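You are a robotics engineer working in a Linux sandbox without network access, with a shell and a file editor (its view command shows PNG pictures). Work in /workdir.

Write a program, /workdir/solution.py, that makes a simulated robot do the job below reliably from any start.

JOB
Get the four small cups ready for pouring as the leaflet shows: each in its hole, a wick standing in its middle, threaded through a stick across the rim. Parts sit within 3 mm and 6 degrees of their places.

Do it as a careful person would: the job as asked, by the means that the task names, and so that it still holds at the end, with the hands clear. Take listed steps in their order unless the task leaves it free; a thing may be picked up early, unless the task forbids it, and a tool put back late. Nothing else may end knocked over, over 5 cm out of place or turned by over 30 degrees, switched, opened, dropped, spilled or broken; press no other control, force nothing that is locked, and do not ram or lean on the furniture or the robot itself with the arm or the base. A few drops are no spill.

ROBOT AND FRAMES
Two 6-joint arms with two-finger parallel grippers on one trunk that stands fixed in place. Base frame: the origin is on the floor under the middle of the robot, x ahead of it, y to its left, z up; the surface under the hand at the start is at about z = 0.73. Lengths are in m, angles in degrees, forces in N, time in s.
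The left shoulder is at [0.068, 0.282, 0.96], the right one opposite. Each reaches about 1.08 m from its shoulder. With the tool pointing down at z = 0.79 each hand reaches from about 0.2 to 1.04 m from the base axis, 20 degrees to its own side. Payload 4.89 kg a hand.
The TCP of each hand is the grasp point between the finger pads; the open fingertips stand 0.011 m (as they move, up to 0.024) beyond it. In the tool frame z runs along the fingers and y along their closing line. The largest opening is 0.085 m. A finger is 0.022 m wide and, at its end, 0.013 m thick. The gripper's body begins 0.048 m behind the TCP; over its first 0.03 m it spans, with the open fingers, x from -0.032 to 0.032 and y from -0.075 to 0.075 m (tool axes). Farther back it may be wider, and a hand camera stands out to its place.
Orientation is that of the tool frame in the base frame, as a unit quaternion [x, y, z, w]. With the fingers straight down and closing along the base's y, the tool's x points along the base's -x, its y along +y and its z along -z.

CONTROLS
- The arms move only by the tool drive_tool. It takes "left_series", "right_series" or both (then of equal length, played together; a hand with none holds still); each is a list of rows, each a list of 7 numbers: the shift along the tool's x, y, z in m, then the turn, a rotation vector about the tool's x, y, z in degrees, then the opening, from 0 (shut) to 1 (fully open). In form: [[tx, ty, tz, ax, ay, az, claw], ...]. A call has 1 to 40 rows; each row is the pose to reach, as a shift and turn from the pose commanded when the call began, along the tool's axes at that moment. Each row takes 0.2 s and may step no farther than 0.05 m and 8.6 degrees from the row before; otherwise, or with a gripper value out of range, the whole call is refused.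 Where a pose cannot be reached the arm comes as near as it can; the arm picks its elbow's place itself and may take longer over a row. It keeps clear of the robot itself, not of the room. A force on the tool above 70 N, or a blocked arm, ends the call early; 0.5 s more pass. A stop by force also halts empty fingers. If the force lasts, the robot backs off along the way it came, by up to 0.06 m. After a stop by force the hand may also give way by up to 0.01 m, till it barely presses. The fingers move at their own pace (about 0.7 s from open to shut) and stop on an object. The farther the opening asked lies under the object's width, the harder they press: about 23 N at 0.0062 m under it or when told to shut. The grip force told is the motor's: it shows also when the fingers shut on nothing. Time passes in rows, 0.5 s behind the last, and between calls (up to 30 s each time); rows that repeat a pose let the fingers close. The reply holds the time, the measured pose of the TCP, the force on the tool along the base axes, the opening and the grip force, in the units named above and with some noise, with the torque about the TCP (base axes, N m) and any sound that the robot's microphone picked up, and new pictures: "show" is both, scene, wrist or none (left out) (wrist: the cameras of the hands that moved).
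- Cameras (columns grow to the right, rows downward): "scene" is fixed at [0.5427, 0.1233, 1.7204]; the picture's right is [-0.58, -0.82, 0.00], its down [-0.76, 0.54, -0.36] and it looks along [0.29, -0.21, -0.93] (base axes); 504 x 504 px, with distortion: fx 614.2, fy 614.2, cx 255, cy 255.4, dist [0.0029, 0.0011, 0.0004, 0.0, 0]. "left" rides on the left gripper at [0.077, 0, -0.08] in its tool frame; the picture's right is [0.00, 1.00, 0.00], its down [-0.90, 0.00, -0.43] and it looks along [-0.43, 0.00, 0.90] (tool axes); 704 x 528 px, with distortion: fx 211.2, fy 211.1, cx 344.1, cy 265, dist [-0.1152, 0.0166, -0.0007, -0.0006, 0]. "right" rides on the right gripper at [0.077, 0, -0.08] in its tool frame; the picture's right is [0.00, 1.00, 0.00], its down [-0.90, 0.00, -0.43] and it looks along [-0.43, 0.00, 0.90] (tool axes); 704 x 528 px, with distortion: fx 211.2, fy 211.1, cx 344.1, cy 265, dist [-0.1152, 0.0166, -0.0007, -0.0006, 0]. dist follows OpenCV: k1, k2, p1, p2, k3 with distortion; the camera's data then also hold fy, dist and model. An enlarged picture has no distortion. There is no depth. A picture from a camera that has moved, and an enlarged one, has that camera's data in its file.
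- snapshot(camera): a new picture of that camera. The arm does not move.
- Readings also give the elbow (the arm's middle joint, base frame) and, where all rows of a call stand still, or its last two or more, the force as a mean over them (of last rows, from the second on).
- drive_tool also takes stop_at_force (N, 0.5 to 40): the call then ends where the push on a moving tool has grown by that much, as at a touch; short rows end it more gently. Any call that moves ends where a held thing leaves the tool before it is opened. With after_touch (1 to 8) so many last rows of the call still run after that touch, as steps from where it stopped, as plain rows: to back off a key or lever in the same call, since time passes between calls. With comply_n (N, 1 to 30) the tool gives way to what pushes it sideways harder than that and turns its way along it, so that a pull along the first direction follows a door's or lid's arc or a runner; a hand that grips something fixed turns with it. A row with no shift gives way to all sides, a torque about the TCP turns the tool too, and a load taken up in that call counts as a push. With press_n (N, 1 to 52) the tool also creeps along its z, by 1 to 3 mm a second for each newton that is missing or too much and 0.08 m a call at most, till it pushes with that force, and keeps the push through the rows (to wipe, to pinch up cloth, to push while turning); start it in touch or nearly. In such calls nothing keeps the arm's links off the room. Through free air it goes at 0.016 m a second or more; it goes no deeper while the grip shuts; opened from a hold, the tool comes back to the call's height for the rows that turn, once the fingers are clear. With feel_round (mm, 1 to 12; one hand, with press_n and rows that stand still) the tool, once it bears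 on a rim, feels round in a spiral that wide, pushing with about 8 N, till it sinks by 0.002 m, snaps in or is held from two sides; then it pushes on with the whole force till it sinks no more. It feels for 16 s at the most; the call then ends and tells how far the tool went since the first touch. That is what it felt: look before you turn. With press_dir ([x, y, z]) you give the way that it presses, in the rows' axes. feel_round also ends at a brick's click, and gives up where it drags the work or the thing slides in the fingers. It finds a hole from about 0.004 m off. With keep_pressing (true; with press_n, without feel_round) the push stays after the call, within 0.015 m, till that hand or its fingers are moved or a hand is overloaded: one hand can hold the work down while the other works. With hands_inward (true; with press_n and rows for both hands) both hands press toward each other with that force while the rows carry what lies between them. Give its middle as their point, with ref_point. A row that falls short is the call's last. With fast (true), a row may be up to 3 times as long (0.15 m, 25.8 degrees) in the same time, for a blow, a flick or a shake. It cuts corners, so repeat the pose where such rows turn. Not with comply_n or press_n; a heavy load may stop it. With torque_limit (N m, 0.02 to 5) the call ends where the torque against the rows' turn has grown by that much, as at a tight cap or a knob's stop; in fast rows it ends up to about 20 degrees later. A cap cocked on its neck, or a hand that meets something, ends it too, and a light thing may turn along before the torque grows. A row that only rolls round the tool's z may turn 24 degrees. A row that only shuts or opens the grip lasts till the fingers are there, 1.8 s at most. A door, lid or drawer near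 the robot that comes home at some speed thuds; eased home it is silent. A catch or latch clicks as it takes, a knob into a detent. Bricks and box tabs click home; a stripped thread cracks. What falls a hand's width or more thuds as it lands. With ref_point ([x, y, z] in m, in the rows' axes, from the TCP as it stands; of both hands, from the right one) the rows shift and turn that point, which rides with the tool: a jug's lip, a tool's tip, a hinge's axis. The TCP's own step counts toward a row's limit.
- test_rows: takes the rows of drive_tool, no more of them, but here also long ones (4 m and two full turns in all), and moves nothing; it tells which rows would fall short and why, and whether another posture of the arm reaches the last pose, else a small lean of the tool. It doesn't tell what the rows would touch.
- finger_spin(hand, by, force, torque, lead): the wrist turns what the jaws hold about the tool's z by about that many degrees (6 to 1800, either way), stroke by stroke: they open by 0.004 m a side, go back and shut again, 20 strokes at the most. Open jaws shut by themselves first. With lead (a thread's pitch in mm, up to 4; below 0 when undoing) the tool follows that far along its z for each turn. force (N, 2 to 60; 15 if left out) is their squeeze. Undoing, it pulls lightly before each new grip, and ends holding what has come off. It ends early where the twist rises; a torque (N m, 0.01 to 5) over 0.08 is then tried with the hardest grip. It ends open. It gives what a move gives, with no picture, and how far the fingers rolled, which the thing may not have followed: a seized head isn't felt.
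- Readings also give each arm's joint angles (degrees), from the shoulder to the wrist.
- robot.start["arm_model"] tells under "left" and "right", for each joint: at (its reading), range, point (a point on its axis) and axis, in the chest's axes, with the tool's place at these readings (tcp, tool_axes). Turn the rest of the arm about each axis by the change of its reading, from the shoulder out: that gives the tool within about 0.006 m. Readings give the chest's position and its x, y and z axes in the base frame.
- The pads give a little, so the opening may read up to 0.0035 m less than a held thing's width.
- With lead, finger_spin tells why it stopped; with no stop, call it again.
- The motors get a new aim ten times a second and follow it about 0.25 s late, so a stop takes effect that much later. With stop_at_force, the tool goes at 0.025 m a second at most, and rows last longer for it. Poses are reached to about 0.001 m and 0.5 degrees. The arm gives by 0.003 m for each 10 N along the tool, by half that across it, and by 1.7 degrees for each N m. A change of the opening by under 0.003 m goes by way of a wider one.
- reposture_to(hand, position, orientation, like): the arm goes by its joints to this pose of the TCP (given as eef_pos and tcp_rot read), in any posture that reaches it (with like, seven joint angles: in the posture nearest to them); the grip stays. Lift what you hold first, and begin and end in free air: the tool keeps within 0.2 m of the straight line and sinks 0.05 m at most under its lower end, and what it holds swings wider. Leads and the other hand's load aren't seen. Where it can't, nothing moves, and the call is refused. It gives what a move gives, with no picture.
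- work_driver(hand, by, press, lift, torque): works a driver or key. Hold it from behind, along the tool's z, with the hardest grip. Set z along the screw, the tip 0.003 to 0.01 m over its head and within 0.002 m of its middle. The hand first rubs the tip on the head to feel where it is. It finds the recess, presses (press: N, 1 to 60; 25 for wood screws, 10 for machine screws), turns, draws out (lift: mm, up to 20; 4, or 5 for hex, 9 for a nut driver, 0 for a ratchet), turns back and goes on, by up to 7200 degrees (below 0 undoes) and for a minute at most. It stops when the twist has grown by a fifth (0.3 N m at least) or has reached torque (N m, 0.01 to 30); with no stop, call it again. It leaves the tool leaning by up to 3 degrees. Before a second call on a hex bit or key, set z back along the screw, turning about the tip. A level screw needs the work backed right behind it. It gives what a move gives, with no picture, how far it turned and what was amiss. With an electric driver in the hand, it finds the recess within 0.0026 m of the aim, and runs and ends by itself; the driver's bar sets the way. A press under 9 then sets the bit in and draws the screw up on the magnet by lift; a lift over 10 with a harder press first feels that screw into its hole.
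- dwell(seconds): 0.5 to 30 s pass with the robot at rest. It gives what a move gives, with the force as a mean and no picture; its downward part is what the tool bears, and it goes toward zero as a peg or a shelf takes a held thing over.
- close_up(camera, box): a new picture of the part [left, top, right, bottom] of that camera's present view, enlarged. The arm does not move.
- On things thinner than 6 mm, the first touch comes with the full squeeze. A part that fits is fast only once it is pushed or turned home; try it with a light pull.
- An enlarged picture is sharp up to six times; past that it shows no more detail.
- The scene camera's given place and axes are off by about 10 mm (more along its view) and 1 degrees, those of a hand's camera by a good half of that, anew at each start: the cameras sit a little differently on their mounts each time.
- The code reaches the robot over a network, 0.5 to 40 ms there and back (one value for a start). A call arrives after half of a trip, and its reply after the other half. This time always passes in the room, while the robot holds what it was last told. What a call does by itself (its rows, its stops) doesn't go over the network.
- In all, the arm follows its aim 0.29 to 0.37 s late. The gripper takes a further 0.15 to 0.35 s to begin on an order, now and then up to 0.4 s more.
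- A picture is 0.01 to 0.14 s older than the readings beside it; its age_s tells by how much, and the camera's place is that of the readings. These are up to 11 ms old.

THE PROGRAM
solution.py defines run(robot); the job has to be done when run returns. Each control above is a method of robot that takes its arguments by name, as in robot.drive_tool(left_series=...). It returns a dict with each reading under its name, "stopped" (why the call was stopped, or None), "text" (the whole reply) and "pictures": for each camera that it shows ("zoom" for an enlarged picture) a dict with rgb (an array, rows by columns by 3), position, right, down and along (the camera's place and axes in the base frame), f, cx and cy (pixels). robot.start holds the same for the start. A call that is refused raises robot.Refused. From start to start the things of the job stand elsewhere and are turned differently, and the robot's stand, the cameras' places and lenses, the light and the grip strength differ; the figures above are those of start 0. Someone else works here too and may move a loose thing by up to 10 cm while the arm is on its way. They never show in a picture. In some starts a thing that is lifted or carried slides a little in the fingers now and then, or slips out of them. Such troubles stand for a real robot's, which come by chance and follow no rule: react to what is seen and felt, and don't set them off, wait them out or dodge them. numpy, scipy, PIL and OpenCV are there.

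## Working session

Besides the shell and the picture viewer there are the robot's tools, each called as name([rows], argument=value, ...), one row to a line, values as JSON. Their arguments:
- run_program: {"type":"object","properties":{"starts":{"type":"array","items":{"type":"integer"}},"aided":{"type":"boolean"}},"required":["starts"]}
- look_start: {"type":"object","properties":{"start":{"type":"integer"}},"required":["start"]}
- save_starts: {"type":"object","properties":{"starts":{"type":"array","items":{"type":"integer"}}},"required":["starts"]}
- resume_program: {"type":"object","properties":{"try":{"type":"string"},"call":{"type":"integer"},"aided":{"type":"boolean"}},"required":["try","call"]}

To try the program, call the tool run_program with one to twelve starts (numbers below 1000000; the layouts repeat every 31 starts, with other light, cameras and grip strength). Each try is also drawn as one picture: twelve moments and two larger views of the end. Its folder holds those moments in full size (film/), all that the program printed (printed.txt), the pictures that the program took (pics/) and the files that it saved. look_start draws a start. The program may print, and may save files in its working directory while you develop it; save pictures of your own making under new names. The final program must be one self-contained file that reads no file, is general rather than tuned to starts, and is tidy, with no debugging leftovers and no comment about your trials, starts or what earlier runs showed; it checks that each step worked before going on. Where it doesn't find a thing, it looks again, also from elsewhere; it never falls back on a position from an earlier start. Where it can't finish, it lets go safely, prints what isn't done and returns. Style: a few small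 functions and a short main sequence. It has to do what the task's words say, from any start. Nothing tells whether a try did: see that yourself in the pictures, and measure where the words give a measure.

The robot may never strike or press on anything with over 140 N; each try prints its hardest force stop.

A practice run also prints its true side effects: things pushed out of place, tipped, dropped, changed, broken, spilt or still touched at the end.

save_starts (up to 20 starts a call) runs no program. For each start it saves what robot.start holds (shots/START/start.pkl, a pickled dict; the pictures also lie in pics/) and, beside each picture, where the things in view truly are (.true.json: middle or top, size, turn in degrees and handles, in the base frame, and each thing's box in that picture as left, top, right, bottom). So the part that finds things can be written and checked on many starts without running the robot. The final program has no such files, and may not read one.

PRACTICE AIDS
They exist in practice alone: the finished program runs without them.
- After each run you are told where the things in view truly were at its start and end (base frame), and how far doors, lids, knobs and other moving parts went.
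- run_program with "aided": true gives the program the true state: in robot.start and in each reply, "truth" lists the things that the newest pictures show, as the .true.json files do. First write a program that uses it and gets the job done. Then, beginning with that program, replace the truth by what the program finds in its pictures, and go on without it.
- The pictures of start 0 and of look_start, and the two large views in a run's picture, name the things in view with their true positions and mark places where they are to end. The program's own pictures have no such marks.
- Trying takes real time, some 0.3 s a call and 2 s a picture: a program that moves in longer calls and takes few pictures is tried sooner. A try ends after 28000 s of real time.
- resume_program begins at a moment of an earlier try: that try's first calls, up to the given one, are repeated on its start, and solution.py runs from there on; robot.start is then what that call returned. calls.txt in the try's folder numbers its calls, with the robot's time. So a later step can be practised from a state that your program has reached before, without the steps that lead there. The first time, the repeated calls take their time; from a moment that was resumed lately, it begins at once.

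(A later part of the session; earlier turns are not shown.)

```bash
cd /workdir && cat src/50_bench.py src/60_plan.py
```

```text
# ---------------------------------------------------------------- the bench

KINDS = (Cup, Wick, Stick)
CUP_ORDER = ("orange", "green", "blue", "yellow")
SURFACE_AT_START = 0.73
FREE_AIR = 0.127
SWEEP_OFFSETS = ((0, 0), (-0.13, 0.03), (0.03, 0.09), (-0.05, -0.06))


class Bench:
    """What is known of the table and the things on it. A station holds the things that are settled at one hole."""

    def __init__(self, robot):
        self.hands = [Hand(robot, side) for side in ("left", "right")]
        self.holder, self.board, self.leaflet = Holder(), Board(), Leaflet()
        self.loose, self.stations = [], [{} for _ in CUP_ORDER]
        self.at_work, self.sweep_offsets = None, itertools.cycle(SWEEP_OFFSETS)

    @property
    def table(self):
        return SURFACE_AT_START if self.holder.pose is None else self.holder.position[2] - Holder.height - Board.height

    @property
    def things(self):
        return self.loose + [thing for station in self.stations for thing in station.values()]

    def lacking(self, kind):
        """The stations that still lack a kind of thing."""
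        return [index for index, station in enumerate(self.stations) if kind not in station]

    def place_for(self, kind, index):
        """Where a kind of thing belongs at a station, given what stands there already."""
        place = self.holder.pose @ Holder.holes[index] @ shift(z=kind.rise - Holder.hole_depth)
        if kind is Wick:
            place[:2, 3] = (place[:2, 3] + self.stations[index][Cup].position[:2]) / 2
        if kind is Stick:
            place[:2, 3] = apply(self.stations[index][Wick].pose, Wick.length * UP)[:2]
        return place

    def near(self, index):
        """The loose things at a station."""
        return [thing for thing in self.loose if apart(shift(*thing.middle), self.place_for(Cup, index)) < 0.03]

    def misses(self, kind):
        return sum(isinstance(thing, kind) for thing in self.things) < len(self.stations)

    def over_ground(self, points):
        return min(points[:, 2].min() - self.table, self.board.clearance(points).min())

    def room(self, tool, width, spared):
        """How much room the gripper has at a pose and on its way out of it. Fingertips may graze the ground."""
        points = apply(tool, gripper_points(width))
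        ground = min(self.over_ground(points + 0.004 * UP), 0.004 + 4 * self.over_ground(points))
        swept = (points + np.outer([0, 0.012, 0.03, 0.06], way_out(tool))[:, None]).reshape(-1, 3)
        swept = swept[swept[:, 2] < self.table + FREE_AIR]
        near = [thing for thing in self.things if thing not in spared and apart(thing.pose, tool) < 0.2]
        return min(ground, self.leaflet.clearance(points).min() - 0.004,
                   *(thing.clearance(swept).min(initial=1.0) for thing in [self.holder, *near]))

    def raised(self, tool, outline, direction=None):
        """A tool pose drawn back until an outline that rides on it hangs in the free air above all things."""
        direction = way_out(tool) if direction is None else direction
        lack = self.table + FREE_AIR - (outline @ tool[2, :3] + tool[2, 3]).min()
        return shift(*direction * max(lack, 0) / direction[2]) @ tool

    def leaflet_gap(self, hand, tool):
        return 1.0 if self.leaflet.pose is None else self.leaflet.clearance(apply(tool, hand.outline)).min()

    def withdraw(self, hand, direction=None):
        """Take a hand up into the free air, gently at first."""
        direction = way_out(hand.commanded) if direction is None else direction
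        top = self.raised(hand.commanded, hand.outline, direction)
        way = straight_way(hand.commanded, top, 0.008)
        hand.move(*way[:6], top)

    def travel(self, hand, goal, width=None):
        """Take a hand through the free air to a pose, once the other hand is out of the way."""
        if self.at_work not in (None, hand):
            self.park(self.at_work)
        self.at_work, start = hand, self.raised(hand.commanded, hand.outline)
        way = [self.raised(pose, hand.outline, UP) for pose in straight_way(start, goal, 0.038)]
        way = [shift(x=-1.3 * max(0.015 - self.leaflet_gap(hand, pose), 0)) @ pose for pose in way[:-1]]
        hand.move(start, *way, goal, width=width)

    def park(self, hand):
        self.at_work = None
        self.travel(hand, shift(0.5, 0, 0.06) @ placed(tool_frame(), SHOULDERS[hand.side]))
        self.at_work = None

    def go_and_look(self, hand, target, distance, points, yaw=0.0, pitch=0.0):
        """A view of points from a pose that shows a target clear of the fingers, swung forward as need be."""
        for swing in np.arange(pitch, 50, 4):
            tool = tool_frame(yaw, swing)
            sight = (tool @ turn(y=-12))[:3, 2]
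            tool = placed(tool, target - distance * sight - (tool @ CAMERA_MOUNT)[:3, 3])
            tool = self.raised(tool, hand.outline, -sight)
            if hand.reaches(tool) and self.leaflet_gap(hand, tool) > 0.015:
                self.travel(hand, tool)
                return hand.photograph(points)
        raise Setback(f"the {hand.side} hand finds no place to look from")

    def screened(self, view, thing):
        """The view without what other things hide of a thing."""
        view = copy.copy(view)
        if view.hand.load not in (None, thing):
            view.hide(apply(view.tool @ view.hand.load_in_tool, view.hand.load.hull), 0.002)
        for other in self.things:
            if isinstance(other, Wick) or other is thing:
                continue
            if isinstance(other, Stick):
                view.hide(other.body - 0.003 * UP, 0.002)
            elif other.clearance(thing.middle[None])[0] < 0:
                view.hide(other.body, 0.0005, other.mouth)
            elif thing is self.holder or (np.linalg.norm(other.middle - view.eye)
                                          < np.linalg.norm(thing.middle - view.eye)):
                view.hide(other.body, 0.001)
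        return view


# ---------------------------------------------------------------- looking round

def find_holder(bench):
    """Look for the holder from where the hands are, and then from elsewhere."""
    area = Area((0.75, 0, SURFACE_AT_START + Board.height + Holder.height), (0.3, 0.5), 0.002)
    for attempt, hand in enumerate(bench.hands * 3):
        if attempt >= 2:
            bench.travel(hand, shift(0.62, hand.sign * (0.3 - 0.05 * attempt), 1.05) @ tool_frame())
        view = hand.photograph(area.centre + block(0.2, 0.35, 0, 0))
        starts = match_outline(view, bench.holder, area, np.arange(-90, 90, 3), 3)
        share, pose = best_fit(bench.holder, starts, [view], 0.006, slack=(0.02, 0.02, 0.02, 0.03, 0.03, 0.3))
        if share > 0.3:
            bench.holder.pose = shift(*view.onto_level(pose[:3, 3], area.centre[2])) @ turn(z=heading(pose[:3, 0]))
            return
    raise Setback("the holder was not found")


def calibrate_camera(bench, hand):
    """Calibrate a hand's camera on the holder, seen from several sides."""
    holder, target = bench.holder, bench.holder.position + [0, hand.sign * 0.04, 0]
    frame = target + block(0.06, 0.15, 0, 0)
    views = [bench.go_and_look(hand, target, distance, frame, hand.sign * yaw, pitch)
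             for distance, yaw, pitch in ((0.22, -60, 10), (0.22, 0, 30), (0.22, 45, -10), (0.33, 0, 0))]
    holder.pose = calibrate(hand, holder, views)
    hand.calibrated = support(holder, holder.pose, views)[0] > 0.4
    if not hand.calibrated:
        raise Setback(f"the {hand.side} camera could not be calibrated")


def sweep(bench, hand, offset):
    """Views of the hand's half of the table, from above and slanting ones."""
    middle, views = np.r_[bench.holder.position[:2] + np.multiply(offset, [1, hand.sign]), bench.table], {}
    for name, ahead, pitch, order in (("above", 0.06, 0, 1), ("slanting", 0.16, 26, -1)):
        targets = [middle + [ahead, hand.sign * aside, 0] for aside in (0.05, 0.2, 0.35)[::order]]
        views[name] = [bench.go_and_look(hand, target, 0.31, target + block(0.19, 0.2, 0, 0), 0, pitch)
                       for target in targets]
    return views


def take_stock(bench, sweeps):
    """Find the board and the leaflet in the sweeps of both hands, and give the loose things that they show."""
    above, slanting = ([view for views in sweeps for view in views[name]] for name in ("above", "slanting"))
    views = above + slanting
    area = Area(np.r_[bench.holder.position[:2] + [0.06, 0], bench.table], (0.29, 0.58), 0.001)
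    for thing, lookouts, rise in ((bench.board, above[::3], Board.height), (bench.leaflet, slanting[2::3], 0.003)):
        if thing.pose is None:
            share, pose = find_level(thing, lookouts, views, area.raised(rise), 0.004)
            thing.pose = pose if share > 0.25 else None
    known = [thing.colour for thing in bench.things if isinstance(thing, Cup)]
    found = [find_cup(colour, views, area) for colour in CUP_ORDER if colour not in known]
    found += find_sticks(above, views, area) if bench.misses(Stick) else []
    found += find_wicks(views, area) if bench.misses(Wick) else []
    return [thing for thing in found if thing is not None]


def admit(bench, thing):
    """Add a thing that a sweep shows, unless it is known already. A wick is so thin that it takes a close look."""
    if bench.misses(type(thing)) and not any(coincide(thing, other) for other in bench.things):
        bench.loose.append(thing)
        let_rest(bench, thing)
        if isinstance(thing, Wick):
            try:
                examine(bench, min(bench.hands, key=lambda hand: -hand.sign * thing.position[1]), thing)
            except Setback:
                bench.loose.remove(thing)


def survey(bench):
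    """Check the stations and find all other things anew; look again from elsewhere while something is missing."""
    bench.loose = [thing for index in range(len(CUP_ORDER)) for thing in bench.near(index)]
    for index, station in enumerate(bench.stations):
        if station or bench.near(index):
            inspect(bench, bench.at_work, index)
    for offset in itertools.islice(bench.sweep_offsets, 3):
        hands = sorted(bench.hands, key=lambda hand: hand is not bench.at_work)
        found = take_stock(bench, [sweep(bench, hand, offset) for hand in hands])
        if bench.board.pose is not None and bench.leaflet.pose is not None:
            for thing in found:
                admit(bench, thing)
            if not any(map(bench.misses, KINDS)):
                return
    if bench.board.pose is None or bench.leaflet.pose is None:
        raise Setback("the board or the leaflet was not found")


def let_rest(bench, thing):
    """Take out of a measured pose the small tilt and gap that a thing at rest on the ground cannot have."""
    axis = thing.pose[:3, 2]
    if angle_between(axis, UP) < 3:
        thing.pose = shift(*thing.position) @ turn(z=heading(thing.pose[:3, 0]))
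    elif thing.spins is ALL_ROUND:
        thing.pose = shift(*thing.position) @ turn(z=heading(axis)) @ turn(y=angle_between(axis, UP))
    gap = bench.over_ground(thing.body)
    if abs(gap) < 0.003:
        thing.pose = shift(z=-gap) @ thing.pose


def surroundings(points, margin):
    return (points[:, None] + block(margin, margin, 0, 0)).reshape(-1, 3)


def look_closely(bench, hand, points, yaw=None, pitch=8.0):
    """Two near views of some points, from their left and from their right."""
    middle = points.mean(axis=0)
    yaw = hand.facing(middle) if yaw is None else yaw
    across = 0.04 * turn(z=yaw)[:3, 1]
    nearer = 1 if (hand.pose[:3, 3] - middle) @ across > 0 else -1
    return [bench.go_and_look(hand, middle + side * across, 0.19, surroundings(points, 0.02), yaw, pitch)
            for side in (nearer, -nearer)]


def measure(bench, thing, views, starts, slack):
    """The best fit of a thing to what the views show of it, as (support, pose)."""
    return best_fit(thing, starts, [bench.screened(view, thing) for view in views], 0.003, thing.plain, slack=slack)


def relocate(bench, thing, views, slack, jolts=(np.eye(4),)):
    """Measure a thing that is about where it was believed to be, and tell whether it is there."""
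    share, pose = measure(bench, thing, views, thing.pose @ np.array(jolts), slack)
    if share > thing.doubtful:
        thing.pose = pose
    return share > thing.doubtful


def examine(bench, hand, thing):
    """Measure a loose thing from near by."""
    if not relocate(bench, thing, look_closely(bench, hand, thing.body), thing.slack, thing.jolts):
        raise Setback(f"the {thing.name} is not where it was")
    let_rest(bench, thing)
    thing.examined = True


def relocate_at(bench, thing, views, seat):
    """Measure a thing at a station: level at its proper height, unless another pose fits the views far better."""
    level = shift(*thing.position[:2], seat[2, 3] + thing.rise) @ turn(z=heading(thing.pose[:3, 0]))
    share, pose = measure(bench, thing, views, [level], LEVEL)
    if share < thing.plain:
        other = measure(bench, thing, views, thing.pose @ np.array(thing.jolts), thing.slack)
        share, pose = other if other[0] > share + 0.08 else (share, pose)
    if share > thing.doubtful:
        thing.pose = pose
    return share > thing.doubtful


def sits_right(bench, thing, index, tolerance):
    """Whether a measured thing is in its place at a station."""
    station, seat = bench.stations[index], bench.place_for(Cup, index)
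    if KINDS.index(type(thing)) != len(station) or isinstance(thing, Cup) and thing.colour != CUP_ORDER[index]:
        return False
    if isinstance(thing, Stick):
        skew = min(angle_between(thing.pose[:3, 0], sign * seat[:3, 0]) for sign in (1, -1))
    else:
        skew = angle_between(thing.pose[:3, 2], UP)
    centres = (seat, station[Cup].pose) if isinstance(thing, Wick) else (seat,)
    return (skew < 4.5 and abs(thing.position[2] - seat[2, 3] - thing.rise) < 0.003
            and all(apart(shift(*thing.middle), centre) < tolerance for centre in centres))


def inspect(bench, hand, index):
    """Measure all that is at a station, and tell whether all was seen. What sits right there is settled."""
    station, seat = bench.stations[index], bench.place_for(Cup, index)
    views = look_closely(bench, hand, apply(seat, block(0.035, 0.035, 0.02, 0.08)), pitch=0)
    if not relocate(bench, bench.holder, views, LEVEL):
        raise Setback("the holder is not where it was")
    settled = list(station.values())
    bench.loose += settled
    station.clear()
    present = sorted(bench.near(index), key=lambda thing: KINDS.index(type(thing)))
    for thing in sorted(present, key=lambda thing: not isinstance(thing, Stick)):
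        thing.examined = relocate_at(bench, thing, views, seat)
        if not thing.examined:
            bench.loose.remove(thing)
    for thing in present:
        if thing.examined and sits_right(bench, thing, index, 0.0029 if thing in settled else thing.tolerance):
            bench.loose.remove(thing)
            station[type(thing)] = thing
    return all(thing.examined for thing in present)


# ---------------------------------------------------------------- planning

Carry = namedtuple("Carry", "hand thing grip start goal station cost")
Drag = namedtuple("Drag", "hand thing grip start end goal")


def leeway(bench, hand, thing, pose, grip):
    """How much room a hand has when it holds a thing at a pose with a grip; none if that is out of its reach."""
    tool, outline = pose @ grip.tool, np.r_[gripper_points(grip.opening), apply(inverse(grip.tool), thing.hull)]
    if not (hand.reaches(tool) and hand.reaches(bench.raised(tool, outline))):
        return 0.0
    underlay = [other for other in bench.things if isinstance(thing, Stick) and isinstance(other, Cup)
                and apart(other.pose, pose) < 0.02 and pose[2, 3] > other.body[:, 2].max() - 0.002]
    return bench.room(tool, grip.opening, [thing, *underlay])


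def stance(bench, hand, thing, pose, grip):
    """The best spin of a thing at a pose for a hand to hold it with a grip, as (cost, spun pose)."""
    options = []
    for spin in thing.spins:
        tool = pose @ spin @ grip.tool
        if tool[2, 2] < -0.5 and abs(tool[2, 1]) < 0.4:
            options.append((abs(yaw_and_lean(tool)[0] - hand.facing(tool[:3, 3])) / 150, pose @ spin))
    best = np.inf, None
    for twist, spun in sorted(options, key=lambda option: option[0]):
        room = leeway(bench, hand, thing, spun, grip) if twist + 0.7 < best[0] else 0.0
        if room > 0.0008 and twist + 0.003 / room < best[0]:
            best = twist + 0.003 / room, spun
    return best


def direct_plan(bench, thing, goal, station=None, limit=9.0):
    """The cheapest way to carry a thing to a goal in one grip, or None."""
    best = None
    for grip in sorted(thing.grips, key=lambda grip: grip.cost):
        for hand in bench.hands:
            if grip.cost + 1.5 < limit:
                start_cost, start = stance(bench, hand, thing, thing.pose, grip)
                goal_cost, end = stance(bench, hand, thing, goal, grip) if start is not None else (np.inf, None)
                if grip.cost + start_cost + goal_cost < limit:
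                    limit = grip.cost + start_cost + goal_cost
                    best = Carry(hand, thing, grip, start, end, station, limit)
    return best


def is_free(bench, thing, pose, margin):
    """Whether a thing at a pose keeps a margin from the holder and from all other things."""
    body = apply(pose, thing.hull)
    return all(other.clearance(body).min() > margin and not other.overlaps(body)
               for other in [bench.holder, *bench.things] if other is not thing)


def resting_places(bench, thing):
    """Free poses on the board, or on the table before it, in which a thing rests; upright and near ones first."""
    poses = []
    for (x, level), y in itertools.product(((0.055, 0), (-0.17, -Board.height)), np.arange(-0.15, 0.26, 0.08)):
        for attitude in thing.attitudes:
            hull = apply(attitude, thing.hull)
            offset = [x, y, level] - np.r_[hull.mean(axis=0)[:2], hull[:, 2].min()]
            poses.append(bench.board.pose @ shift(*offset) @ attitude)
    return sorted((pose for pose in poses if is_free(bench, thing, pose, 0.012)),
                  key=lambda pose: apart(pose, thing.pose) - pose[2, 2])


def holds_at(bench, thing, pose, count=8):
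    """The best few ways for each hand to hold a thing at a pose, as (cost, hand, grip, spun pose)."""
    found = []
    for grip in sorted(thing.grips, key=lambda grip: grip.cost):
        for hand in bench.hands:
            if sum(option[1] is hand for option in found) < count:
                cost, spun = stance(bench, hand, thing, pose, grip)
                found += [(grip.cost + cost, hand, grip, spun)] if spun is not None else []
    return sorted(found, key=lambda option: option[0])


def relay_plan(bench, thing, goal):
    """The cheapest way to put a thing down where a new grip can take it to the goal, or None."""
    firsts, seconds, best = holds_at(bench, thing, thing.pose), holds_at(bench, thing, goal), None
    for rest in resting_places(bench, thing) if firsts and seconds else []:
        onward = next((cost + more for cost, hand, grip, _ in seconds
                       for more in [stance(bench, hand, thing, rest, grip)[0]] if more < np.inf), np.inf)
        for cost, hand, grip, start in firsts:
            if cost + onward + 0.7 < (best.cost if best else np.inf):
                more, end = stance(bench, hand, thing, rest, grip)
                total = cost + more + onward + apart(rest, thing.pose) + apart(rest, goal)
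                if total < (best.cost if best else np.inf):
                    best = Carry(hand, thing, grip, start, end, None, total)
    return best


def slide(bench, stick, length, twist, angle):
    """The poses of a stick that is drawn flat along the ground and off the board's edge, or None if it is blocked."""
    level = min(bench.table, bench.board.position[2], key=lambda z: abs(z - stick.body[:, 2].min()))
    flat = shift(*stick.position[:2], level + Stick.thickness / 2) @ turn(z=heading(stick.pose[:3, 0]))
    poses = [flat @ shift(*length * part * turn(z=angle)[:3, 0]) @ turn(z=twist * part) for part in np.linspace(0, 1, 7)]
    overlaps = [np.sum(bench.board.clearance(apply(pose, Stick.hull) + 0.001 * UP) < 0) for pose in poses]
    if overlaps[-1] or np.any(np.diff(overlaps) > 0) or not all(is_free(bench, stick, at, 0.002) for at in poses[2:]):
        return None
    return [shift(z=Board.height * (overlap > 0)) @ pose for pose, overlap in zip(poses, overlaps)]


def drag_plan(bench, stick):
    """A way to draw a stick aside under the fingertips to where it lies flat and can be gripped, or None."""
    easy_grips = [grip for grip in stick.grips if grip.cost < 2.5][::2]
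    for motion in itertools.product((0.025, 0.045, 0.07), (0, 30, -30), (90, -90, 45, -45, 135, -135, 0, 180)):
        poses = slide(bench, stick, *motion)
        if poses and any(leeway(bench, hand, stick, poses[-1] @ spin, grip) > 0.003
                         for grip, hand, spin in itertools.product(easy_grips, bench.hands, stick.spins)):
            for press, hand, spin in itertools.product(stick.presses, bench.hands[::-1], stick.spins):
                tools = [pose @ spin @ turn(z=90) @ press.tool for pose in poses]
                if abs(yaw_and_lean(tools[0])[0] - hand.facing(stick.position)) < 100 and all(
                        hand.reaches(tool) and bench.room(tool, press.opening, [stick]) > 0.0015 for tool in tools):
                    start = shift(z=(poses[-1] - poses[0])[2, 3]) @ tools[0]
                    return Drag(hand, stick, press, start, tools[-1], poses[-1])
    return None


def clearing_plan(bench, thing):
    """A way to put a thing well aside, or None."""
    rests = [rest for rest in resting_places(bench, thing) if apart(rest, thing.pose) > 0.12 and rest[2, 2] > 0.9]
    return next(filter(None, (direct_plan(bench, thing, rest) for rest in rests[:6])), None)


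def candidates(bench, kind):
    """The loose things of a kind, each with a station that it is meant for; one at a station stays there."""
    things = [thing for thing in bench.loose if isinstance(thing, kind)]
    if kind is Cup:
        return [(thing, CUP_ORDER.index(thing.colour)) for thing in things]
    places = {index: bench.place_for(kind, index) for index in bench.lacking(kind)}
    near = [(thing, index) for thing in things for index in places if apart(thing.pose, places[index]) < 0.03]
    farthest = max(places, key=lambda index: sum(apart(places[index], thing.pose) for thing in things))
    return near or [(thing, farthest) for thing in things]


def in_the_way(bench, thing, index):
    """The loose things that lie over a thing or at its place."""
    place = apply(bench.place_for(Cup, index), Cup.hull)
    return [other for other in bench.loose if other is not thing
            and (other.overlaps(place) or other.overlaps(thing.body) and other.middle[2] > thing.middle[2])]


def next_plan(bench, kind):
    """The best next move towards placing the things of a kind, or None."""
    pairs = sorted(candidates(bench, kind), key=lambda pair: not pair[0].examined)
    free = [(thing, bench.place_for(kind, index), index) for thing, index in pairs
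            if not in_the_way(bench, thing, index)]
    best = None
    for thing, goal, index in free:
        best = direct_plan(bench, thing, goal, index, best.cost - 0.4 if best else 9.0) or best
    blockers = [other for pair in pairs for other in in_the_way(bench, *pair)]
    blockers += [other for other in bench.loose for thing, _, _ in free if 0 < apart(other.pose, thing.pose) < 0.09]
    detours = itertools.chain((relay_plan(bench, thing, goal) for thing, goal, _ in free),
                              (drag_plan(bench, thing) for thing, _, _ in free if kind is Stick),
                              (clearing_plan(bench, other) for other in blockers))
    return best or next(filter(None, detours), None)
```

```bash
cd /workdir && cat src/70_do.py dev.py ed.py ev.sh lg.sh build.sh
```

```text
# ---------------------------------------------------------------- handling

def approach(bench, hand, thing, tool, width):
    """Bring the fingers just short of a pose at a thing, and tell whether the thing has kept its place."""
    near, before = shift(*0.026 * way_out(tool)) @ tool, thing.body
    bench.travel(hand, bench.raised(tool, gripper_points(width)), width)
    if hand.feel_towards(near):
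        raise Setback(f"the way to the {thing.name} is blocked")
    if not relocate(bench, thing, [hand.photograph(surroundings(before, 0.008))], LEVEL):
        raise Setback(f"the {thing.name} is not where it was")
    thing.examined = thing.clearance(before).max() < 0.0028
    return thing.examined


def pick(bench, plan):
    """Grip a thing and lift it; tell whether it was still there to be gripped."""
    hand, thing, grip = plan.hand, plan.thing, plan.grip
    tool = plan.start @ grip.tool
    out = way_out(tool)
    if not approach(bench, hand, thing, tool, grip.opening):
        return False
    hand.settle(shift(*0.026 * out) @ tool, np.eye(4), 0.001)
    on_ground = bench.over_ground(apply(tool, hand.outline)) < 0.0015
    if hand.feel_towards(shift(*0.004 * out) @ tool) or (
            hand.feel_towards(shift(*-0.003 * on_ground * out) @ tool, 0.001) and hand.pose[2, 3] > tool[2, 3] + 0.003):
        raise Setback(f"the fingers met something beside the {thing.name}")
    hand.close_to(grip.squeeze, 10 if isinstance(thing, Cup) else 1)
    if not hand.pinches():
        hand.set_width(grip.opening)
        raise Setback(f"the fingers missed the {thing.name}")
    in_tool = inverse(hand.pose) @ plan.start
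    hand.load, hand.load_in_tool, hand.grip = thing, shift(y=-in_tool[1, 3]) @ in_tool, grip
    bench.loose.remove(thing)
    bench.withdraw(hand, UP if bench.holder.overlaps(thing.body) else out)
    return True


def check_load(bench, hand, points=np.zeros((0, 3))):
    """Measure how the held thing sits in the fingers, in a view that also takes in the points."""
    thing = hand.load
    thing.pose = hand.pose @ hand.load_in_tool
    if isinstance(thing, Cup):
        thing.narrowing = min(hand.width / thing.firm_width, 1.0)
    view = hand.photograph(np.r_[surroundings(thing.body, 0.008), points])
    if not (relocate(bench, thing, [view], thing.held_slack, thing.jolts) and hand.pinches()):
        raise Setback(f"the {thing.name} is not in the fingers as it was")
    hand.load_in_tool = inverse(view.tool) @ thing.pose
    hand.grip = hand.grip._replace(tool=inverse(hand.load_in_tool))
    return view


def aim(bench, hand, goal, index):
    """Measure the held thing and, at a station, its place in one view; gives the tool's pose for the goal."""
    thing = hand.load
    if index is None or isinstance(thing, Stick):
        check_load(bench, hand)
    else:
        base = bench.stations[index].get(Cup, bench.holder)
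        view = check_load(bench, hand, apply(bench.place_for(Cup, index), block(0.04, 0.05, 0.02, 0.02)))
        if not relocate(bench, base, [view], UPRIGHT):
            raise Setback(f"the {base.name} is not where it was")
        goal = placed(goal, bench.place_for(type(thing), index)[:3, 3])
    tool = goal @ hand.grip.tool
    if isinstance(thing, Stick):
        overhang = apply(goal, Stick.hull)[:, 2].min() - apply(tool, hand.outline)[:, 2].min()
        tool = shift(z=overhang + 0.0005) @ tool
    elif bench.room(tool, hand.grip.opening, [thing]) <= 0:
        raise Setback(f"the {thing.name} has slid too far in the fingers")
    return tool


def put(bench, hand, goal, index=None):
    """Set the held thing down at a goal, which may be its place at a station."""
    thing = hand.load
    entry, last_stop, deepest = (shift(z=height) for height in thing.stops)
    check_load(bench, hand)
    if isinstance(thing, Stick) and index is not None:
        wick, (yaw, lean) = bench.stations[index][Wick], yaw_and_lean(goal @ hand.grip.tool)
        if not relocate(bench, wick, look_closely(bench, hand, wick.body, yaw, max(-lean[1], 0)), wick.slack):
            raise Setback("a wick no longer stands in its cup")
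        goal = placed(goal, bench.place_for(Stick, index)[:3, 3])
    tool = goal @ hand.grip.tool
    bench.travel(hand, bench.raised(entry @ tool, hand.outline, UP))
    for _ in range(4):
        if hand.feel_towards(entry @ tool):
            raise Setback(f"the way down for the {thing.name} is blocked")
        tool = aim(bench, hand, goal, index)
        if np.abs(rotation_vector(inverse(hand.pose) @ tool)).max() > 2 or apart(hand.pose, tool) > 0.003:
            continue
        if not hand.feel_towards(last_stop @ tool):
            hand.settle(last_stop @ tool, hand.load_in_tool, 0.0005)
            hand.feel_towards(deepest @ tool, 0.0015)
        if hand.pose[2, 3] < tool[2, 3] + 0.012:
            return release(bench, hand)
        hand.move(placed(hand.pose, np.r_[hand.pose[:2, 3], (entry @ tool)[2, 3]]))
    raise Setback(f"the {thing.name} does not go into its place")


def release(bench, hand):
    thing, hand.load = hand.load, None
    thing.pose, thing.narrowing, thing.examined = hand.pose @ hand.load_in_tool, 1.0, False
    bench.loose.append(thing)
    hand.set_width(hand.grip.opening)
    bench.withdraw(hand)


def drag(bench, plan):
    """Press a stick down with the fingertips and draw it along."""
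    hand, stick = plan.hand, plan.thing
    if approach(bench, hand, stick, plan.start, plan.grip.opening):
        if not hand.feel_towards(shift(z=-0.004) @ plan.start, 0.002):
            raise Setback("the fingertips missed the stick")
        end = shift(z=(hand.commanded - plan.start)[2, 3]) @ plan.end
        hand.follow([end], 0.0013, press_n=4.0, press_dir=(-hand.commanded[2, :3]).tolist())
        stick.pose, stick.examined = plan.goal, False
    bench.withdraw(hand)


def let_go(bench):
    """Bring the hands into free air, after setting down in a free place what they hold."""
    for hand in bench.hands:
        bench.withdraw(hand, UP if hand.load else None)
        if hand.load is not None and hand.pinches():
            hand.load.pose = hand.pose @ hand.load_in_tool
            for rest in resting_places(bench, hand.load):
                spun = stance(bench, hand, hand.load, rest, hand.grip)[1]
                if spun is not None:
                    bench.travel(hand, bench.raised(spun @ hand.grip.tool, hand.outline, UP))
                    hand.feel_towards(shift(z=-0.005) @ spun @ hand.grip.tool)
                    release(bench, hand)
                    break
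        if hand.load is not None:
            hand.load = None
            hand.set_width(hand.grip.opening)


# ---------------------------------------------------------------- the job

def advance(bench, kind):
    """Make one move towards placing the things of a kind."""
    plan = next_plan(bench, kind)
    if plan is None:
        raise Setback(f"no {kind.__name__.lower()} is found that can be taken")
    if not plan.thing.examined:
        examine(bench, plan.hand, plan.thing)
    elif isinstance(plan, Drag):
        drag(bench, plan)
    elif pick(bench, plan):
        put(bench, plan.hand, plan.goal, plan.station)
        if plan.station is not None and not inspect(bench, plan.hand, plan.station):
            raise Setback("a thing is gone from its station")


def work(bench):
    """Place all cups, then all wicks, then all sticks, until a last look finds every station right."""
    setbacks, informed = 0, False
    for _ in range(90):
        try:
            if not informed:
                let_go(bench)
                survey(bench)
                informed = True
            if not bench.lacking(Stick) and not all(inspect(bench, bench.at_work, k) for k in range(len(CUP_ORDER))):
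                raise Setback("a thing is gone from its station")
            kind = next((kind for kind in KINDS if bench.lacking(kind)), None)
            if kind is None:
                return
            advance(bench, kind)
        except Setback as setback:
            setbacks, informed = setbacks + 1, False
            if setbacks > 4:
                raise
            print(f"Looking again: {setback}.")
    raise Setback("too many moves were needed")


def run(robot):
    bench = Bench(robot)
    try:
        find_holder(bench)
        bench.park(bench.hands[1])
        for hand in bench.hands:
            calibrate_camera(bench, hand)
        work(bench)
    except Setback as setback:
        print(f"Giving up: {setback}.")
        let_go(bench)
    for hand in bench.hands:
        bench.park(hand)
    for colour, station in zip(CUP_ORDER, bench.stations):
        for kind in KINDS:
            if kind not in station:
                print(f"Not done: the {kind.__name__.lower()} at the {colour} cup's hole.")


# ================================================================ development wrapper
import pickle, time, traceback
np.set_printoptions(precision=1, suppress=True, linewidth=200)
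_run = run
DEV = dict(log=[], truth=[], bench=None, t0=time.time(), calls=0)
def pp(T): return '(%.1f %.1f %.1f y%.1f t%.1f)' % (*T[:3, 3] * 1000, heading(T[:3, 0]), angle_between(T[:3, 2], UP))
def true_of(thing):
    key = {Cup: 'paper cup', Wick: 'wick', Stick: 'stick', Holder: 'holder', Board: 'board', Leaflet: 'leaflet'}[type(thing)]
    c = apply(thing.pose, {Cup: 0.031, Wick: 0.045, Holder: -0.014}.get(type(thing), 0) * UP)
    T = [t for t in DEV['truth'] if key in t['name']]
    if not T: return ''
    t = min(T, key=lambda t: np.linalg.norm(c - t['centre']))
    return 'err %s true y%s t%s' % ((c - t['centre']) * 1000, t['yaw'], t['tilt'])
class Spy:
    def __init__(s, robot): s.robot = robot
    def __getattr__(s, k): return getattr(s.robot, k)
    def close_up(s, **k):
        s.last = s.robot.close_up(**k)
        DEV['now'] = s.last.get('truth', [])
        DEV['truth'] = DEV['now'] + ([t for t in DEV['truth'] if not any(u['name'] == t['name'] and np.linalg.norm(np.subtract(u['centre'], t['centre'])) < 0.002 for u in DEV['now'])] if DEV.get('keep') else [])
        return s.last
    def drive_tool(s, **k):
        r = s.robot.drive_tool(**k); DEV['calls'] += 1; DEV['clock'] = r['clock']
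        DEV['n'] = DEV.get('n', 0) + 1
        if r['stopped'] and 'changed by as much' not in str(r['stopped']):
            side = 'left' if 'left_series' in k else 'right'
            print('      stop:', str(r['stopped'])[:90], np.array(r[side + '_eef_pos']) * 1000, r[side + '_wrist_force'])
        if r['stopped']: DEV['touch'] = DEV['calls']
        extra = [l for l in r['text'].splitlines() if 'sound' in l.lower() or 'short' in l.lower() or 'reach' in l.lower()]
        if extra: print('      text:', ' | '.join(extra)[:200])
        return r
_photo = Hand.photograph
def photograph(s, points):
    v = _photo(s, points); DEV['calls'] += 1
    p = dict(s.robot.last['pictures']['zoom']); p['jpg'] = cv2.imencode('.png', p.pop('rgb'))[1]
    v.index = len(DEV['log'])
    DEV['log'].append(dict(side=s.side, pic=p, tool=v.tool, width=s.width, truth=DEV['now'], mount=s.mount_error, call=DEV['calls'], name=''))
    return v
Hand.photograph = photograph
def traced(name, before=None, after=None):
    f = globals()[name]
    def g(*a, **k):
        if before: before(*a, **k)
        t = time.process_time(); r = f(*a, **k); DEV['dt'] = time.process_time() - t
        if after: after(r, *a, **k)
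        return r
    globals()[name] = g
def _bf(r, thing, *a, **k): DEV['share'] = r[0]; DEV.setdefault('shares', []).append(r[0])
traced('best_fit', after=_bf)
def _rel(r, bench, thing, views, *a, **k):
    if not hasattr(views[0], 'index'): return
    held = any(h.load is thing for h in bench.hands)
    h = views[0].hand
    extra = ''
    if held:
        d = inverse(views[0].tool) @ thing.pose
        extra = ' in-hand change %s %s w%.1f' % ((d - h.load_in_tool)[:3, 3] * 1000, rotation_vector(d @ inverse(h.load_in_tool)), h.width * 1000)
    print('    see', 'held' if held else '', thing.name, [v.index for v in views], r, '/'.join('%.2f' % x for x in DEV.pop('shares')[-2:]), pp(thing.pose), true_of(thing) + extra)
    for v in views: DEV['log'][v.index].setdefault('fits', []).append((type(thing).__name__, thing.pose, getattr(thing, 'narrowing', 1)))
traced('relocate', after=_rel)
traced('relocate_at', after=_rel)
traced('find_level', after=lambda r, thing, *a, **k: print('  level', type(thing).__name__, '%.2f' % r[0], pp(r[1])))
traced('find_holder', after=lambda r, b: print('  holder %.2f' % DEV['share'], pp(b.holder.pose)))
traced('calibrate', after=lambda r, h, H, V, *a: print('  cal', h.side, pp(r), '%.2f' % support(H, r, V)[0], h.mount_error[:3, 3] * 1000, rotation_vector(h.mount_error)))
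def _stock(r, b, sweeps):
    print('  stock %.0fs' % DEV['dt'], 'views', sweeps[0]['above'][0].index, 'call', DEV['calls'])
    for t in r: print('    ', t.name, pp(t.pose), true_of(t))
    DEV['keep'] = False; DEV.pop('shares', 0)
traced('take_stock', after=_stock)
traced('sweep', before=lambda *a, **k: DEV.update(keep=True))
def _plan(p, b, kind):
    if p is None: print('  plan none %.0fs' % DEV['dt']); return
    if not p.thing.examined: return
    g = p.grip
    if isinstance(p, Drag): print('  DRAG', p.hand.side, pp(p.thing.pose), '->', pp(p.goal), yaw_and_lean(p.start), 'call', DEV['calls']); return
    y, l = yaw_and_lean(p.start @ g.tool); y2, l2 = yaw_and_lean(p.goal @ g.tool)
    print('  plan %.0fs c%.1f' % (DEV['dt'], p.cost), p.hand.side, p.thing.name, '->', p.station if p.station is not None else pp(p.goal), 'grip', g.tool[:3, 3] * 1000, 'open %.0f' % (g.opening * 1000), 'yaw/lean %.0f %.0f -> %.0f %.0f' % (y, np.linalg.norm(l), y2, np.linalg.norm(l2)), 'call', DEV['calls'])
traced('next_plan', after=_plan)
traced('pick', after=lambda r, b, p: print('    picked w%.1f f%.1f' % (p.hand.width * 1000, p.hand.reply[p.hand.side + '_gripper_force']), 'vs plan', (inverse(p.hand.load_in_tool) - p.grip.tool)[:3, 3] * 1000) if r else print('    MOVED before the pick'))
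def _aim(r, *a): DEV['aim'] = r
traced('aim', after=_aim)
traced('release', before=lambda b, h: print('    release at', (h.pose - DEV.get('aim', h.pose))[:3, 3] * 1000, 'touch' if DEV.get('touch') == DEV['calls'] else 'no touch', 'call', DEV['calls']))
traced('sits_right', after=lambda r, b, t, i, tol: print('  => %s %d %s' % (t.name, i, r), (t.middle - b.place_for(Cup, i)[:3, 3])[:2] * 1000, 'new' if tol < 0.0028 else 'old'))
def run(robot):
    try:
        _run(Spy(robot))
    except Exception:
        traceback.print_exc(); print(traceback.format_exc())
    pickle.dump(DEV['log'], open('log.pkl', 'wb'))
    print('real %.0f cpu %.0f clock %.0f calls %d pictures %d' % (time.time() - DEV['t0'], time.process_time(), DEV['clock'], DEV['calls'], len(DEV['log'])))
def sub(f,a,b):
    f='/workdir/'+(f if '.' in f else {'1':'src/10_base.py','2':'src/20_view.py','3':'src/30_things.py','4':'src/40_find.py','5':'src/50_bench.py','6':'src/60_plan.py','7':'src/70_do.py'}[f])
    s=open(f).read(); assert s.count(a)==1,(f,a,s.count(a)); open(f,'w').write(s.replace(a,b))
def between(f,a,b,new):
    f='/workdir/'+(f if '.' in f else {'1':'src/10_base.py','2':'src/20_view.py','3':'src/30_things.py','4':'src/40_find.py','5':'src/50_bench.py','6':'src/60_plan.py','7':'src/70_do.py'}[f])
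    s=open(f).read(); assert s.count(a)==1,(f,a,s.count(a)); i=s.index(a); j=s.index(b,i+1) if b else len(s); open(f,'w').write(s[:i]+new+s[j:])
#!/bin/bash
# only the events out of the ordinary
for r in "$@"; do echo "== $r"; grep -n "stop:\|text:\|False\|Looking\|Giving\|MOVED\|DRAG\|stock\|none\|Not done\|Error\|-> (\|^real" runs/$r/printed.txt | sed 's/ in-hand change/ ih/; s/; the commanded pose is now the//; s/stopped in row/row/' | cut -c1-175; done
#!/bin/bash
# short log: drop routine good lines
grep -v "see  holder\|True \[.*old$" runs/$1/printed.txt | sed 's/ in-hand change/ ih/; s/ true y[-0-9.]* / /' | cut -c1-${2:-170}
#!/bin/bash
cd /workdir
if [ "$1" = final ]; then cat src/*.py > solution.py; else cat src/*.py dev.py $1 > solution.py; fi
python3 -c "import solution" && wc -l solution.py
```

```bash
cd /workdir && for r in 013_start2 013_start4 011_start17 011_start19; do echo == $r; grep -n -B3 -A2 "left the tool\|slipp" runs/$r/printed.txt | cut -c1-190 | grep -v "^--" | head -60; done; tail -qn1 runs/013*/printed.txt runs/011*/printed.txt
```

```text
== 013_start2
27-    see held orange cup [33] True 0.63 (934.7 -134.6 853.3 y15.0 t1.3) err [ 3.1  1.4 -1.8] true y0.0 t0 in-hand change [-3.7  0.3  2.4] [ 0.2 -1.3 -0.1] w55.3
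28-    see held orange cup [34] True 0.65 (737.3 119.5 777.3 y44.7 t0.2) err [ 2.3  2.6 -2.7] true y30.0 t1 in-hand change [-0.3 -0.1  0.3] [-0.1  0.   0. ] w55.3
29-    see  holder [34] True 0.73 (736.7 -5.0 767.3 y0.1 t0.0) err [-0.3  0.   0.3] true y-90.0 t0
30:      stop: stopped in row 8 (right hand): the held thing left the tool; the commanded pose is now the [734.9 117.3 809.5] [0.2, -0.1, 0.0]
31-    release at [ 0.4  0.6 -2.7] touch call 85
32-    see  holder [35, 36] True 0.52 (736.7 -5.2 767.3 y-0.0 t0.0) err [-0.3 -0.2  0.3] true y-90.0 t0
35-    see  green cup [37, 38] True 0.82 (845.2 119.6 739.5 y-0.0 t0.2) err [0.2 0.6 0.5] true y40.0 t0
36-  plan 0s c1.0 left green cup -> 1 grip [ 0.  0. 62.] open 73 yaw/lean -15 0 -> -30 0 call 96
37-    see  green cup [39] True 0.74 (845.3 119.7 739.3 y-0.0 t0.0) err [0.3 0.7 0.3] true y40.0 t0
38:      stop: stopped in row 3 (left hand): the held thing left the tool; the commanded pose is now the  [844.4 118.8 800.3] [-0.6, 0.3, 0.8]
39-    picked w55.2 f0.8 vs plan [-0.6  0.  -1. ]
40-    see held green cup [40] True 0.68 (847.8 117.0 853.6 y-15.0 t1.2) err [ 2.3 -0.6 -1.4] true y39.0 t0 in-hand change [-3.6  0.3  3.2] [ 0.3 -1.3  0. ] w55.2
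47-    see  blue cup [44, 45] True 0.80 (947.0 -276.2 730.4 y-0.0 t0.1) err [-0.1 -0.1  0.4] true y113.0 t0
48-  plan 0s c0.8 right blue cup -> 2 grip [ 0.  0. 62.] open 73 yaw/lean 15 10 -> 30 10 call 122
49-    see  blue cup [46] True 0.76 (947.1 -275.8 730.3 y-0.0 t0.0) err [0.1 0.2 0.3] true y113.0 t0
50:      stop: stopped in row 8 (right hand): the held thing left the tool; the commanded pose is now the [ 948.  -278.7  849.6] [0.9, -1.8, -1.7]
51:Looking again: the right hand was stopped: stopped in row 8 (right hand): the held thing left the tool; the commanded pose is now the measured one.
52-    see  holder [47, 48] True 0.83 (736.8 -5.2 767.3 y-0.1 t0.0) err [-0.2 -0.2  0.3] true y-90.0 t0
53-    see  orange cup [47, 48] True 0.68 (736.6 118.7 747.3 y45.2 t0.0) err [-0.4 -0.3  0.3] true y30.0 t0
94-    see held yellow cup [93] True 0.65 (843.5 14.3 857.2 y-30.0 t1.0) err [ 2.  -1.4 -1.8] true y144.0 t0 in-hand change [-2.8  0.5  1.5] [-0.1 -1.   0. ] w54.9
95-    see held yellow cup [94] True 0.62 (736.3 -129.2 777.6 y-45.3 t0.3) err [ 1.4 -1.2 -1.4] true y129.0 t1 in-hand change [ 0.7 -0.2 -0.5] [-0.   0.2  0.1] w54.9
96-    see  holder [94] True 0.68 (737.2 -4.6 767.3 y-0.1 t0.0) err [0.2 0.4 0.3] true y-90.0 t0
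97:      stop: stopped in row 7 (left hand): the held thing left the tool; the commanded pose is now the  [ 736.4 -128.7  809.4] [-0.2, 0.5, 0.2]
98-    release at [-0.1  0.  -1.8] touch call 250
99-    see  holder [95, 96] True 0.76 (737.1 -4.9 767.3 y0.0 t0.0) err [0.1 0.1 0.3] true y-90.0 t0
211-    see  stick [153] True 0.94 (635.1 -248.6 731.8 y-84.9 t0.0) err [ 0.1  0.4 -0.2] true y-85.0 t0
212-    picked w17.9 f25.2 vs plan [ 0.2 -0.  -0.1]
213-    see held stick [154] True 0.87 (636.7 -249.3 858.0 y-84.8 t0.8) err [ 0.7 -1.3 -1. ] true y-85.0 t0 in-hand change [-1.1  0.4  1.4] [ 0.6 -0.5  0.2] w17.9
214:      stop: stopped in row 11 (left hand): the held thing left the tool; the commanded pose is now the [ 714.5 -195.5  894.1] [-0.6, 1.0, 1.7]
215:Looking again: the left hand was stopped: stopped in row 11 (left hand): the held thing left the tool; the commanded pose is now the measured one.
216-    see  holder [155, 156] True 0.84 (737.1 -4.9 767.3 y-0.1 t0.0) err [0.1 0.1 0.3] true y-90.0 t0
217-    see  stick [155, 156] True 0.78 (737.9 118.9 810.8 y-0.0 t0.0) err [-0.1 -0.1 -0.2] true y-180.0 t0
== 013_start4
30-    see  green cup [54, 55] True 0.83 (894.9 119.5 739.4 y-0.0 t0.2) err [-0.2 -0.5  0.4] true y40.0 t0
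31-  plan 0s c0.7 left green cup -> 1 grip [ 0.  0. 62.] open 73 yaw/lean -30 0 -> -30 0 call 117
32-    see  green cup [56] True 0.77 (895.0 119.4 739.2 y-0.0 t0.0) err [-0.  -0.6  0.2] true y40.0 t0
33:      stop: stopped in row 3 (left hand): the held thing left the tool; the commanded pose is now the  [894.4 119.1 802. ] [0.1, -0.1, 0.2]
34:      stop: stopped in row 5 (left hand): the held thing left the tool; the commanded pose is now the  [894.4 118.7 824.7] [0.5, 0.5, 0.7]
35:Looking again: the left hand was stopped: stopped in row 5 (left hand): the held thing left the tool; the commanded pose is now the measured one.
36-  stock 43s views 57 call 154
37-     orange cup (895.0 -46.5 739.4 y-0.0 t0.1) err [-0.  -0.6  0.4] true y0.0 t0
81-    see  blue cup [115, 116] True 0.73 (894.9 -129.4 739.4 y0.0 t0.3) err [-0.2  0.6  0.4] true y80.0 t0
82-  plan 0s c0.6 right blue cup -> 2 grip [ 0.  0. 62.] open 73 yaw/lean 15 0 -> 30 0 call 280
83-    see  blue cup [117] True 0.79 (895.0 -129.4 739.2 y0.0 t0.0) err [-0.   0.6  0.2] true y80.0 t0
84:      stop: stopped in row 3 (right hand): the held thing left the tool; the commanded pose is now the [ 894.7 -129.   801.3] [-0.7, -0.5, -0.2]
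85-    picked w55.7 f0.5 vs plan [-0.1 -0.   0.1]
86-    see held blue cup [118] True 0.70 (898.1 -127.2 855.1 y15.0 t1.1) err [ 2.5  0.7 -1.9] true y80.0 t0 in-hand change [-3.   0.1  2.1] [ 0.2 -1.2  0. ] w55.7
93-    see  yellow cup [122, 123] True 0.84 (895.0 36.6 739.3 y-0.0 t0.2) err [-0.1  0.5  0.3] true y120.0 t0
94-  plan 0s c1.0 left yellow cup -> 3 grip [ 0.  0. 62.] open 73 yaw/lean -30 10 -> -30 10 call 304
95-    see  yellow cup [124] True 0.76 (895.1 36.1 739.2 y-0.0 t0.0) err [0.1 0.1 0.2] true y120.0 t0
96:      stop: stopped in row 3 (left hand): the held thing left the tool; the commanded pose is now the  [895.2  37.2 801.2] [0.1, -0.4, 1.3]
97-    picked w55.4 f0.4 vs plan [-0.1  0.1 -0. ]
98-    see held yellow cup [125] True 0.69 (897.3 34.3 856.0 y-30.0 t1.0) err [ 2.1 -1.2 -1. ] true y121.0 t1 in-hand change [-2.2 -0.9  1.2] [ 0.6 -0.9 -0.1] w55.4
192-    see  stick [194] True 0.87 (723.8 -245.1 738.8 y67.5 t17.1) err [-0.2 -0.1 -0.2] true y-113.0 t17
193-    picked w18.0 f22.9 vs plan [-0.3 -0.   0. ]
194-    see held stick [195] True 0.86 (690.7 -232.0 865.3 y-112.3 t18.2) err [-0.3 -1.  -0.7] true y-112.0 t18 in-hand change [-0.7  0.   0.9] [-1.2  0.1 -0. ] w18.0
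195:      stop: stopped in row 6 (left hand): the held thing left the tool; the commanded pose is now the  [ 705.2 -182.4  889.5] [0.1, 0.5, -0.7]
196:Looking again: the left hand was stopped: stopped in row 6 (left hand): the held thing left the tool; the commanded pose is now the measured one.
197-    see  holder [196, 197] True 0.73 (787.5 -5.2 767.2 y0.1 t0.0) err [ 0.5 -0.2  0.2] true y-90.0 t0
198-    see  orange cup [196, 197] True 0.68 (785.9 118.9 747.2 y30.0 t0.0) err [-0.1 -0.1  0.2] true y2.0 t0
247-    see  stick [252] True 0.92 (783.8 -330.4 739.4 y42.2 t12.8) err [-0.2  0.6  0.4] true y-138.0 t12
248-    picked w18.1 f23.0 vs plan [-0.3 -0.1 -0.3]
249-    see held stick [253] True 0.90 (798.1 -346.7 866.3 y42.0 t13.2) err [-0.9  0.3  0.3] true y-138.0 t12 in-hand change [0.3 0.2 0.2] [ 0.1 -0.8 -0. ] w18.1
250:      stop: stopped in row 8 (right hand): the held thing left the tool; the commanded pose is now the [ 809.2 -187.3  890.4] [-0.6, 0.3, 0.1]
251:Looking again: the right hand was stopped: stopped in row 8 (right hand): the held thing left the tool; the commanded pose is now the measured one.
252-    see  holder [254, 255] True 0.81 (787.1 -5.2 767.2 y0.1 t0.0) err [ 0.1 -0.2  0.2] true y-90.0 t0
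253-    see  stick [254, 255] True 0.76 (786.5 119.1 810.7 y0.1 t0.0) err [ 0.5  0.1 -0.3] true y180.0 t0
283-    see  stick [298, 299] True 0.92 (706.3 -190.0 729.9 y-83.6 t0.8) err [ 0.3  0.  -2.1] true y-84.0 t0
284-  plan 10s c4.8 right stick -> 1 grip [13.9  0.  24.8] open 23 yaw/lean 96 16 -> 0 16 call 761
285-    see  stick [300] True 0.92 (705.7 -190.9 731.7 y-83.7 t0.0) err [-0.3 -0.9 -0.3] true y-84.0 t0
286:      stop: stopped in row 3 (right hand): the held thing left the tool; the commanded pose is now the [ 704.8 -175.7  759.2] [-0.1, 0.7, 0.1]
287-    picked w11.2 f0.0 vs plan [0.4 0.  2.7]
288-    see held stick [301] True 0.40 (711.3 -203.8 846.2 y94.1 t18.6) err [  6.3 -13.8 114.2] true y-83.0 t0 in-hand change [18.  -4.5  8. ] [ -0.5 -18.6   2.2] w11.2
== 011_start17
30-    see  green cup [28, 29] True 0.78 (877.2 63.0 739.3 y-0.0 t0.0) err [0.2 0.  0.3] true y-5.0 t0
31-  plan 0s c1.1 left green cup -> 1 grip [ 0.  0. 62.] open 73 yaw/lean -30 10 -> -30 10 call 75
32-    see  green cup [30] True 0.67 (877.1 63.0 739.9 y-0.0 t0.0) err [0.1 0.  0.9] true y-5.0 t0
33:      stop: stopped in row 3 (left hand): the held thing left the tool; the commanded pose is now the  [877.3  63.6 801.6] [-0.6, -0.2, 1.1]
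34-    picked w52.2 f2.3 vs plan [-0.2  0.2 -0.3]
35-    see held green cup [31] True 0.73 (876.8 62.6 858.3 y-29.0 t0.7) err [-0.4 -0.   2.3] true y-4.0 t1 in-hand change [ 0.  -0.3 -0.7] [ 0.4 -0.6 -1.1] w52.2
42-    see  blue cup [35, 36] True 0.80 (938.7 -195.9 740.0 y0.0 t0.1) err [-0.3  0.2  1. ] true y-147.0 t0
43-  plan 0s c0.9 right blue cup -> 2 grip [ 0.  0. 62.] open 73 yaw/lean 15 10 -> 30 10 call 99
44-    see  blue cup [37] True 0.75 (938.9 -195.7 739.9 y0.0 t0.0) err [-0.1  0.3  0.9] true y-147.0 t0
45:      stop: stopped in row 3 (right hand): the held thing left the tool; the commanded pose is now the [ 938.6 -196.2  801.4] [0.1, -0.2, 0.1]
46-    picked w52.4 f0.1 vs plan [-0.2  0.2 -0.5]
47-Looking again: the blue cup is not in the fingers as it was.
88-    see  blue cup [76, 77] True 0.89 (639.0 -237.0 752.7 y30.5 t84.4) err [-0.2  0.3  0.8] true y-68.0 t84
89-  plan 0s c2.8 right blue cup -> 2 grip [ 0.  0. 56.] open 76 yaw/lean 22 48 -> 30 38 call 201
90-    see  blue cup [78] True 0.63 (640.5 -235.2 755.7 y29.8 t84.4) err [1.3 2.1 3.7] true y-68.0 t84
91:      stop: stopped in row 3 (right hand): the held thing left the tool; the commanded pose is now the [ 688.3 -209.3  760. ] [0.9, 1.0, 2.5]
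92:      stop: stopped in row 7 (right hand): the held thing left the tool; the commanded pose is now the [ 683.  -201.6  793.6] [-0.8, 0.1, -0.5]
93:Looking again: the right hand was stopped: stopped in row 7 (right hand): the held thing left the tool; the commanded pose is now the measured one.
94-  stock 38s views 79 call 236
95-     blue cup (642.3 -229.7 753.8 y43.5 t84.1) err [-0.7  0.1  2. ] true y-69.0 t84
== 011_start19
52-    see  yellow cup [42, 43] True 0.80 (845.2 -13.3 739.2 y0.0 t0.2) err [ 0.1 -0.2  0.2] true y120.0 t0
53-  plan 0s c0.6 right yellow cup -> 3 grip [ 0.  0. 62.] open 73 yaw/lean 30 0 -> 30 0 call 128
54-    see  yellow cup [44] True 0.74 (844.9 -13.3 739.2 y0.0 t0.0) err [-0.1 -0.3  0.2] true y120.0 t0
55:      stop: stopped in row 8 (right hand): the held thing left the tool; the commanded pose is now the [846.2 -14.3 848.5] [0.7, -0.1, -1.8]
56:Looking again: the right hand was stopped: stopped in row 8 (right hand): the held thing left the tool; the commanded pose is now the measured one.
57-  stock 34s views 45 call 163
58-     yellow cup (846.0 -13.6 739.3 y0.0 t0.2) err [-0.  -0.5  0.3] true y120.0 t0
258-  => stick 2 False [ 2.2 -0.8] new
259-  plan 0s c1.0 left stick -> 2 grip [-0.   0.  19.9] open 28 yaw/lean -1 5 -> -0 0 call 526
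260-    see  stick [178] True 0.72 (737.5 -97.0 811.5 y-0.7 t4.9) err [-0.5  0.   0.5] true y179.0 t0
261:      stop: stopped in row 3 (left hand): the held thing left the tool; the commanded pose is now the  [739.2 -99.1 835.3] [0.2, 0.0, 0.4]
262-Looking again: the fingers missed the stick.
263-  stock 40s views 179 call 561
real 1805 cpu 211 clock 1107 calls 581 pictures 198
real 1187 cpu 74 clock 731 calls 431 pictures 127
real 2317 cpu 376 clock 1452 calls 778 pictures 302
real 1816 cpu 170 clock 1149 calls 627 pictures 209
real 2622 cpu 341 clock 1636 calls 868 pictures 301
real 1598 cpu 302 clock 974 calls 467 pictures 182
real 1912 cpu 262 clock 1172 calls 626 pictures 221
real 1818 cpu 363 clock 1096 calls 538 pictures 210
```

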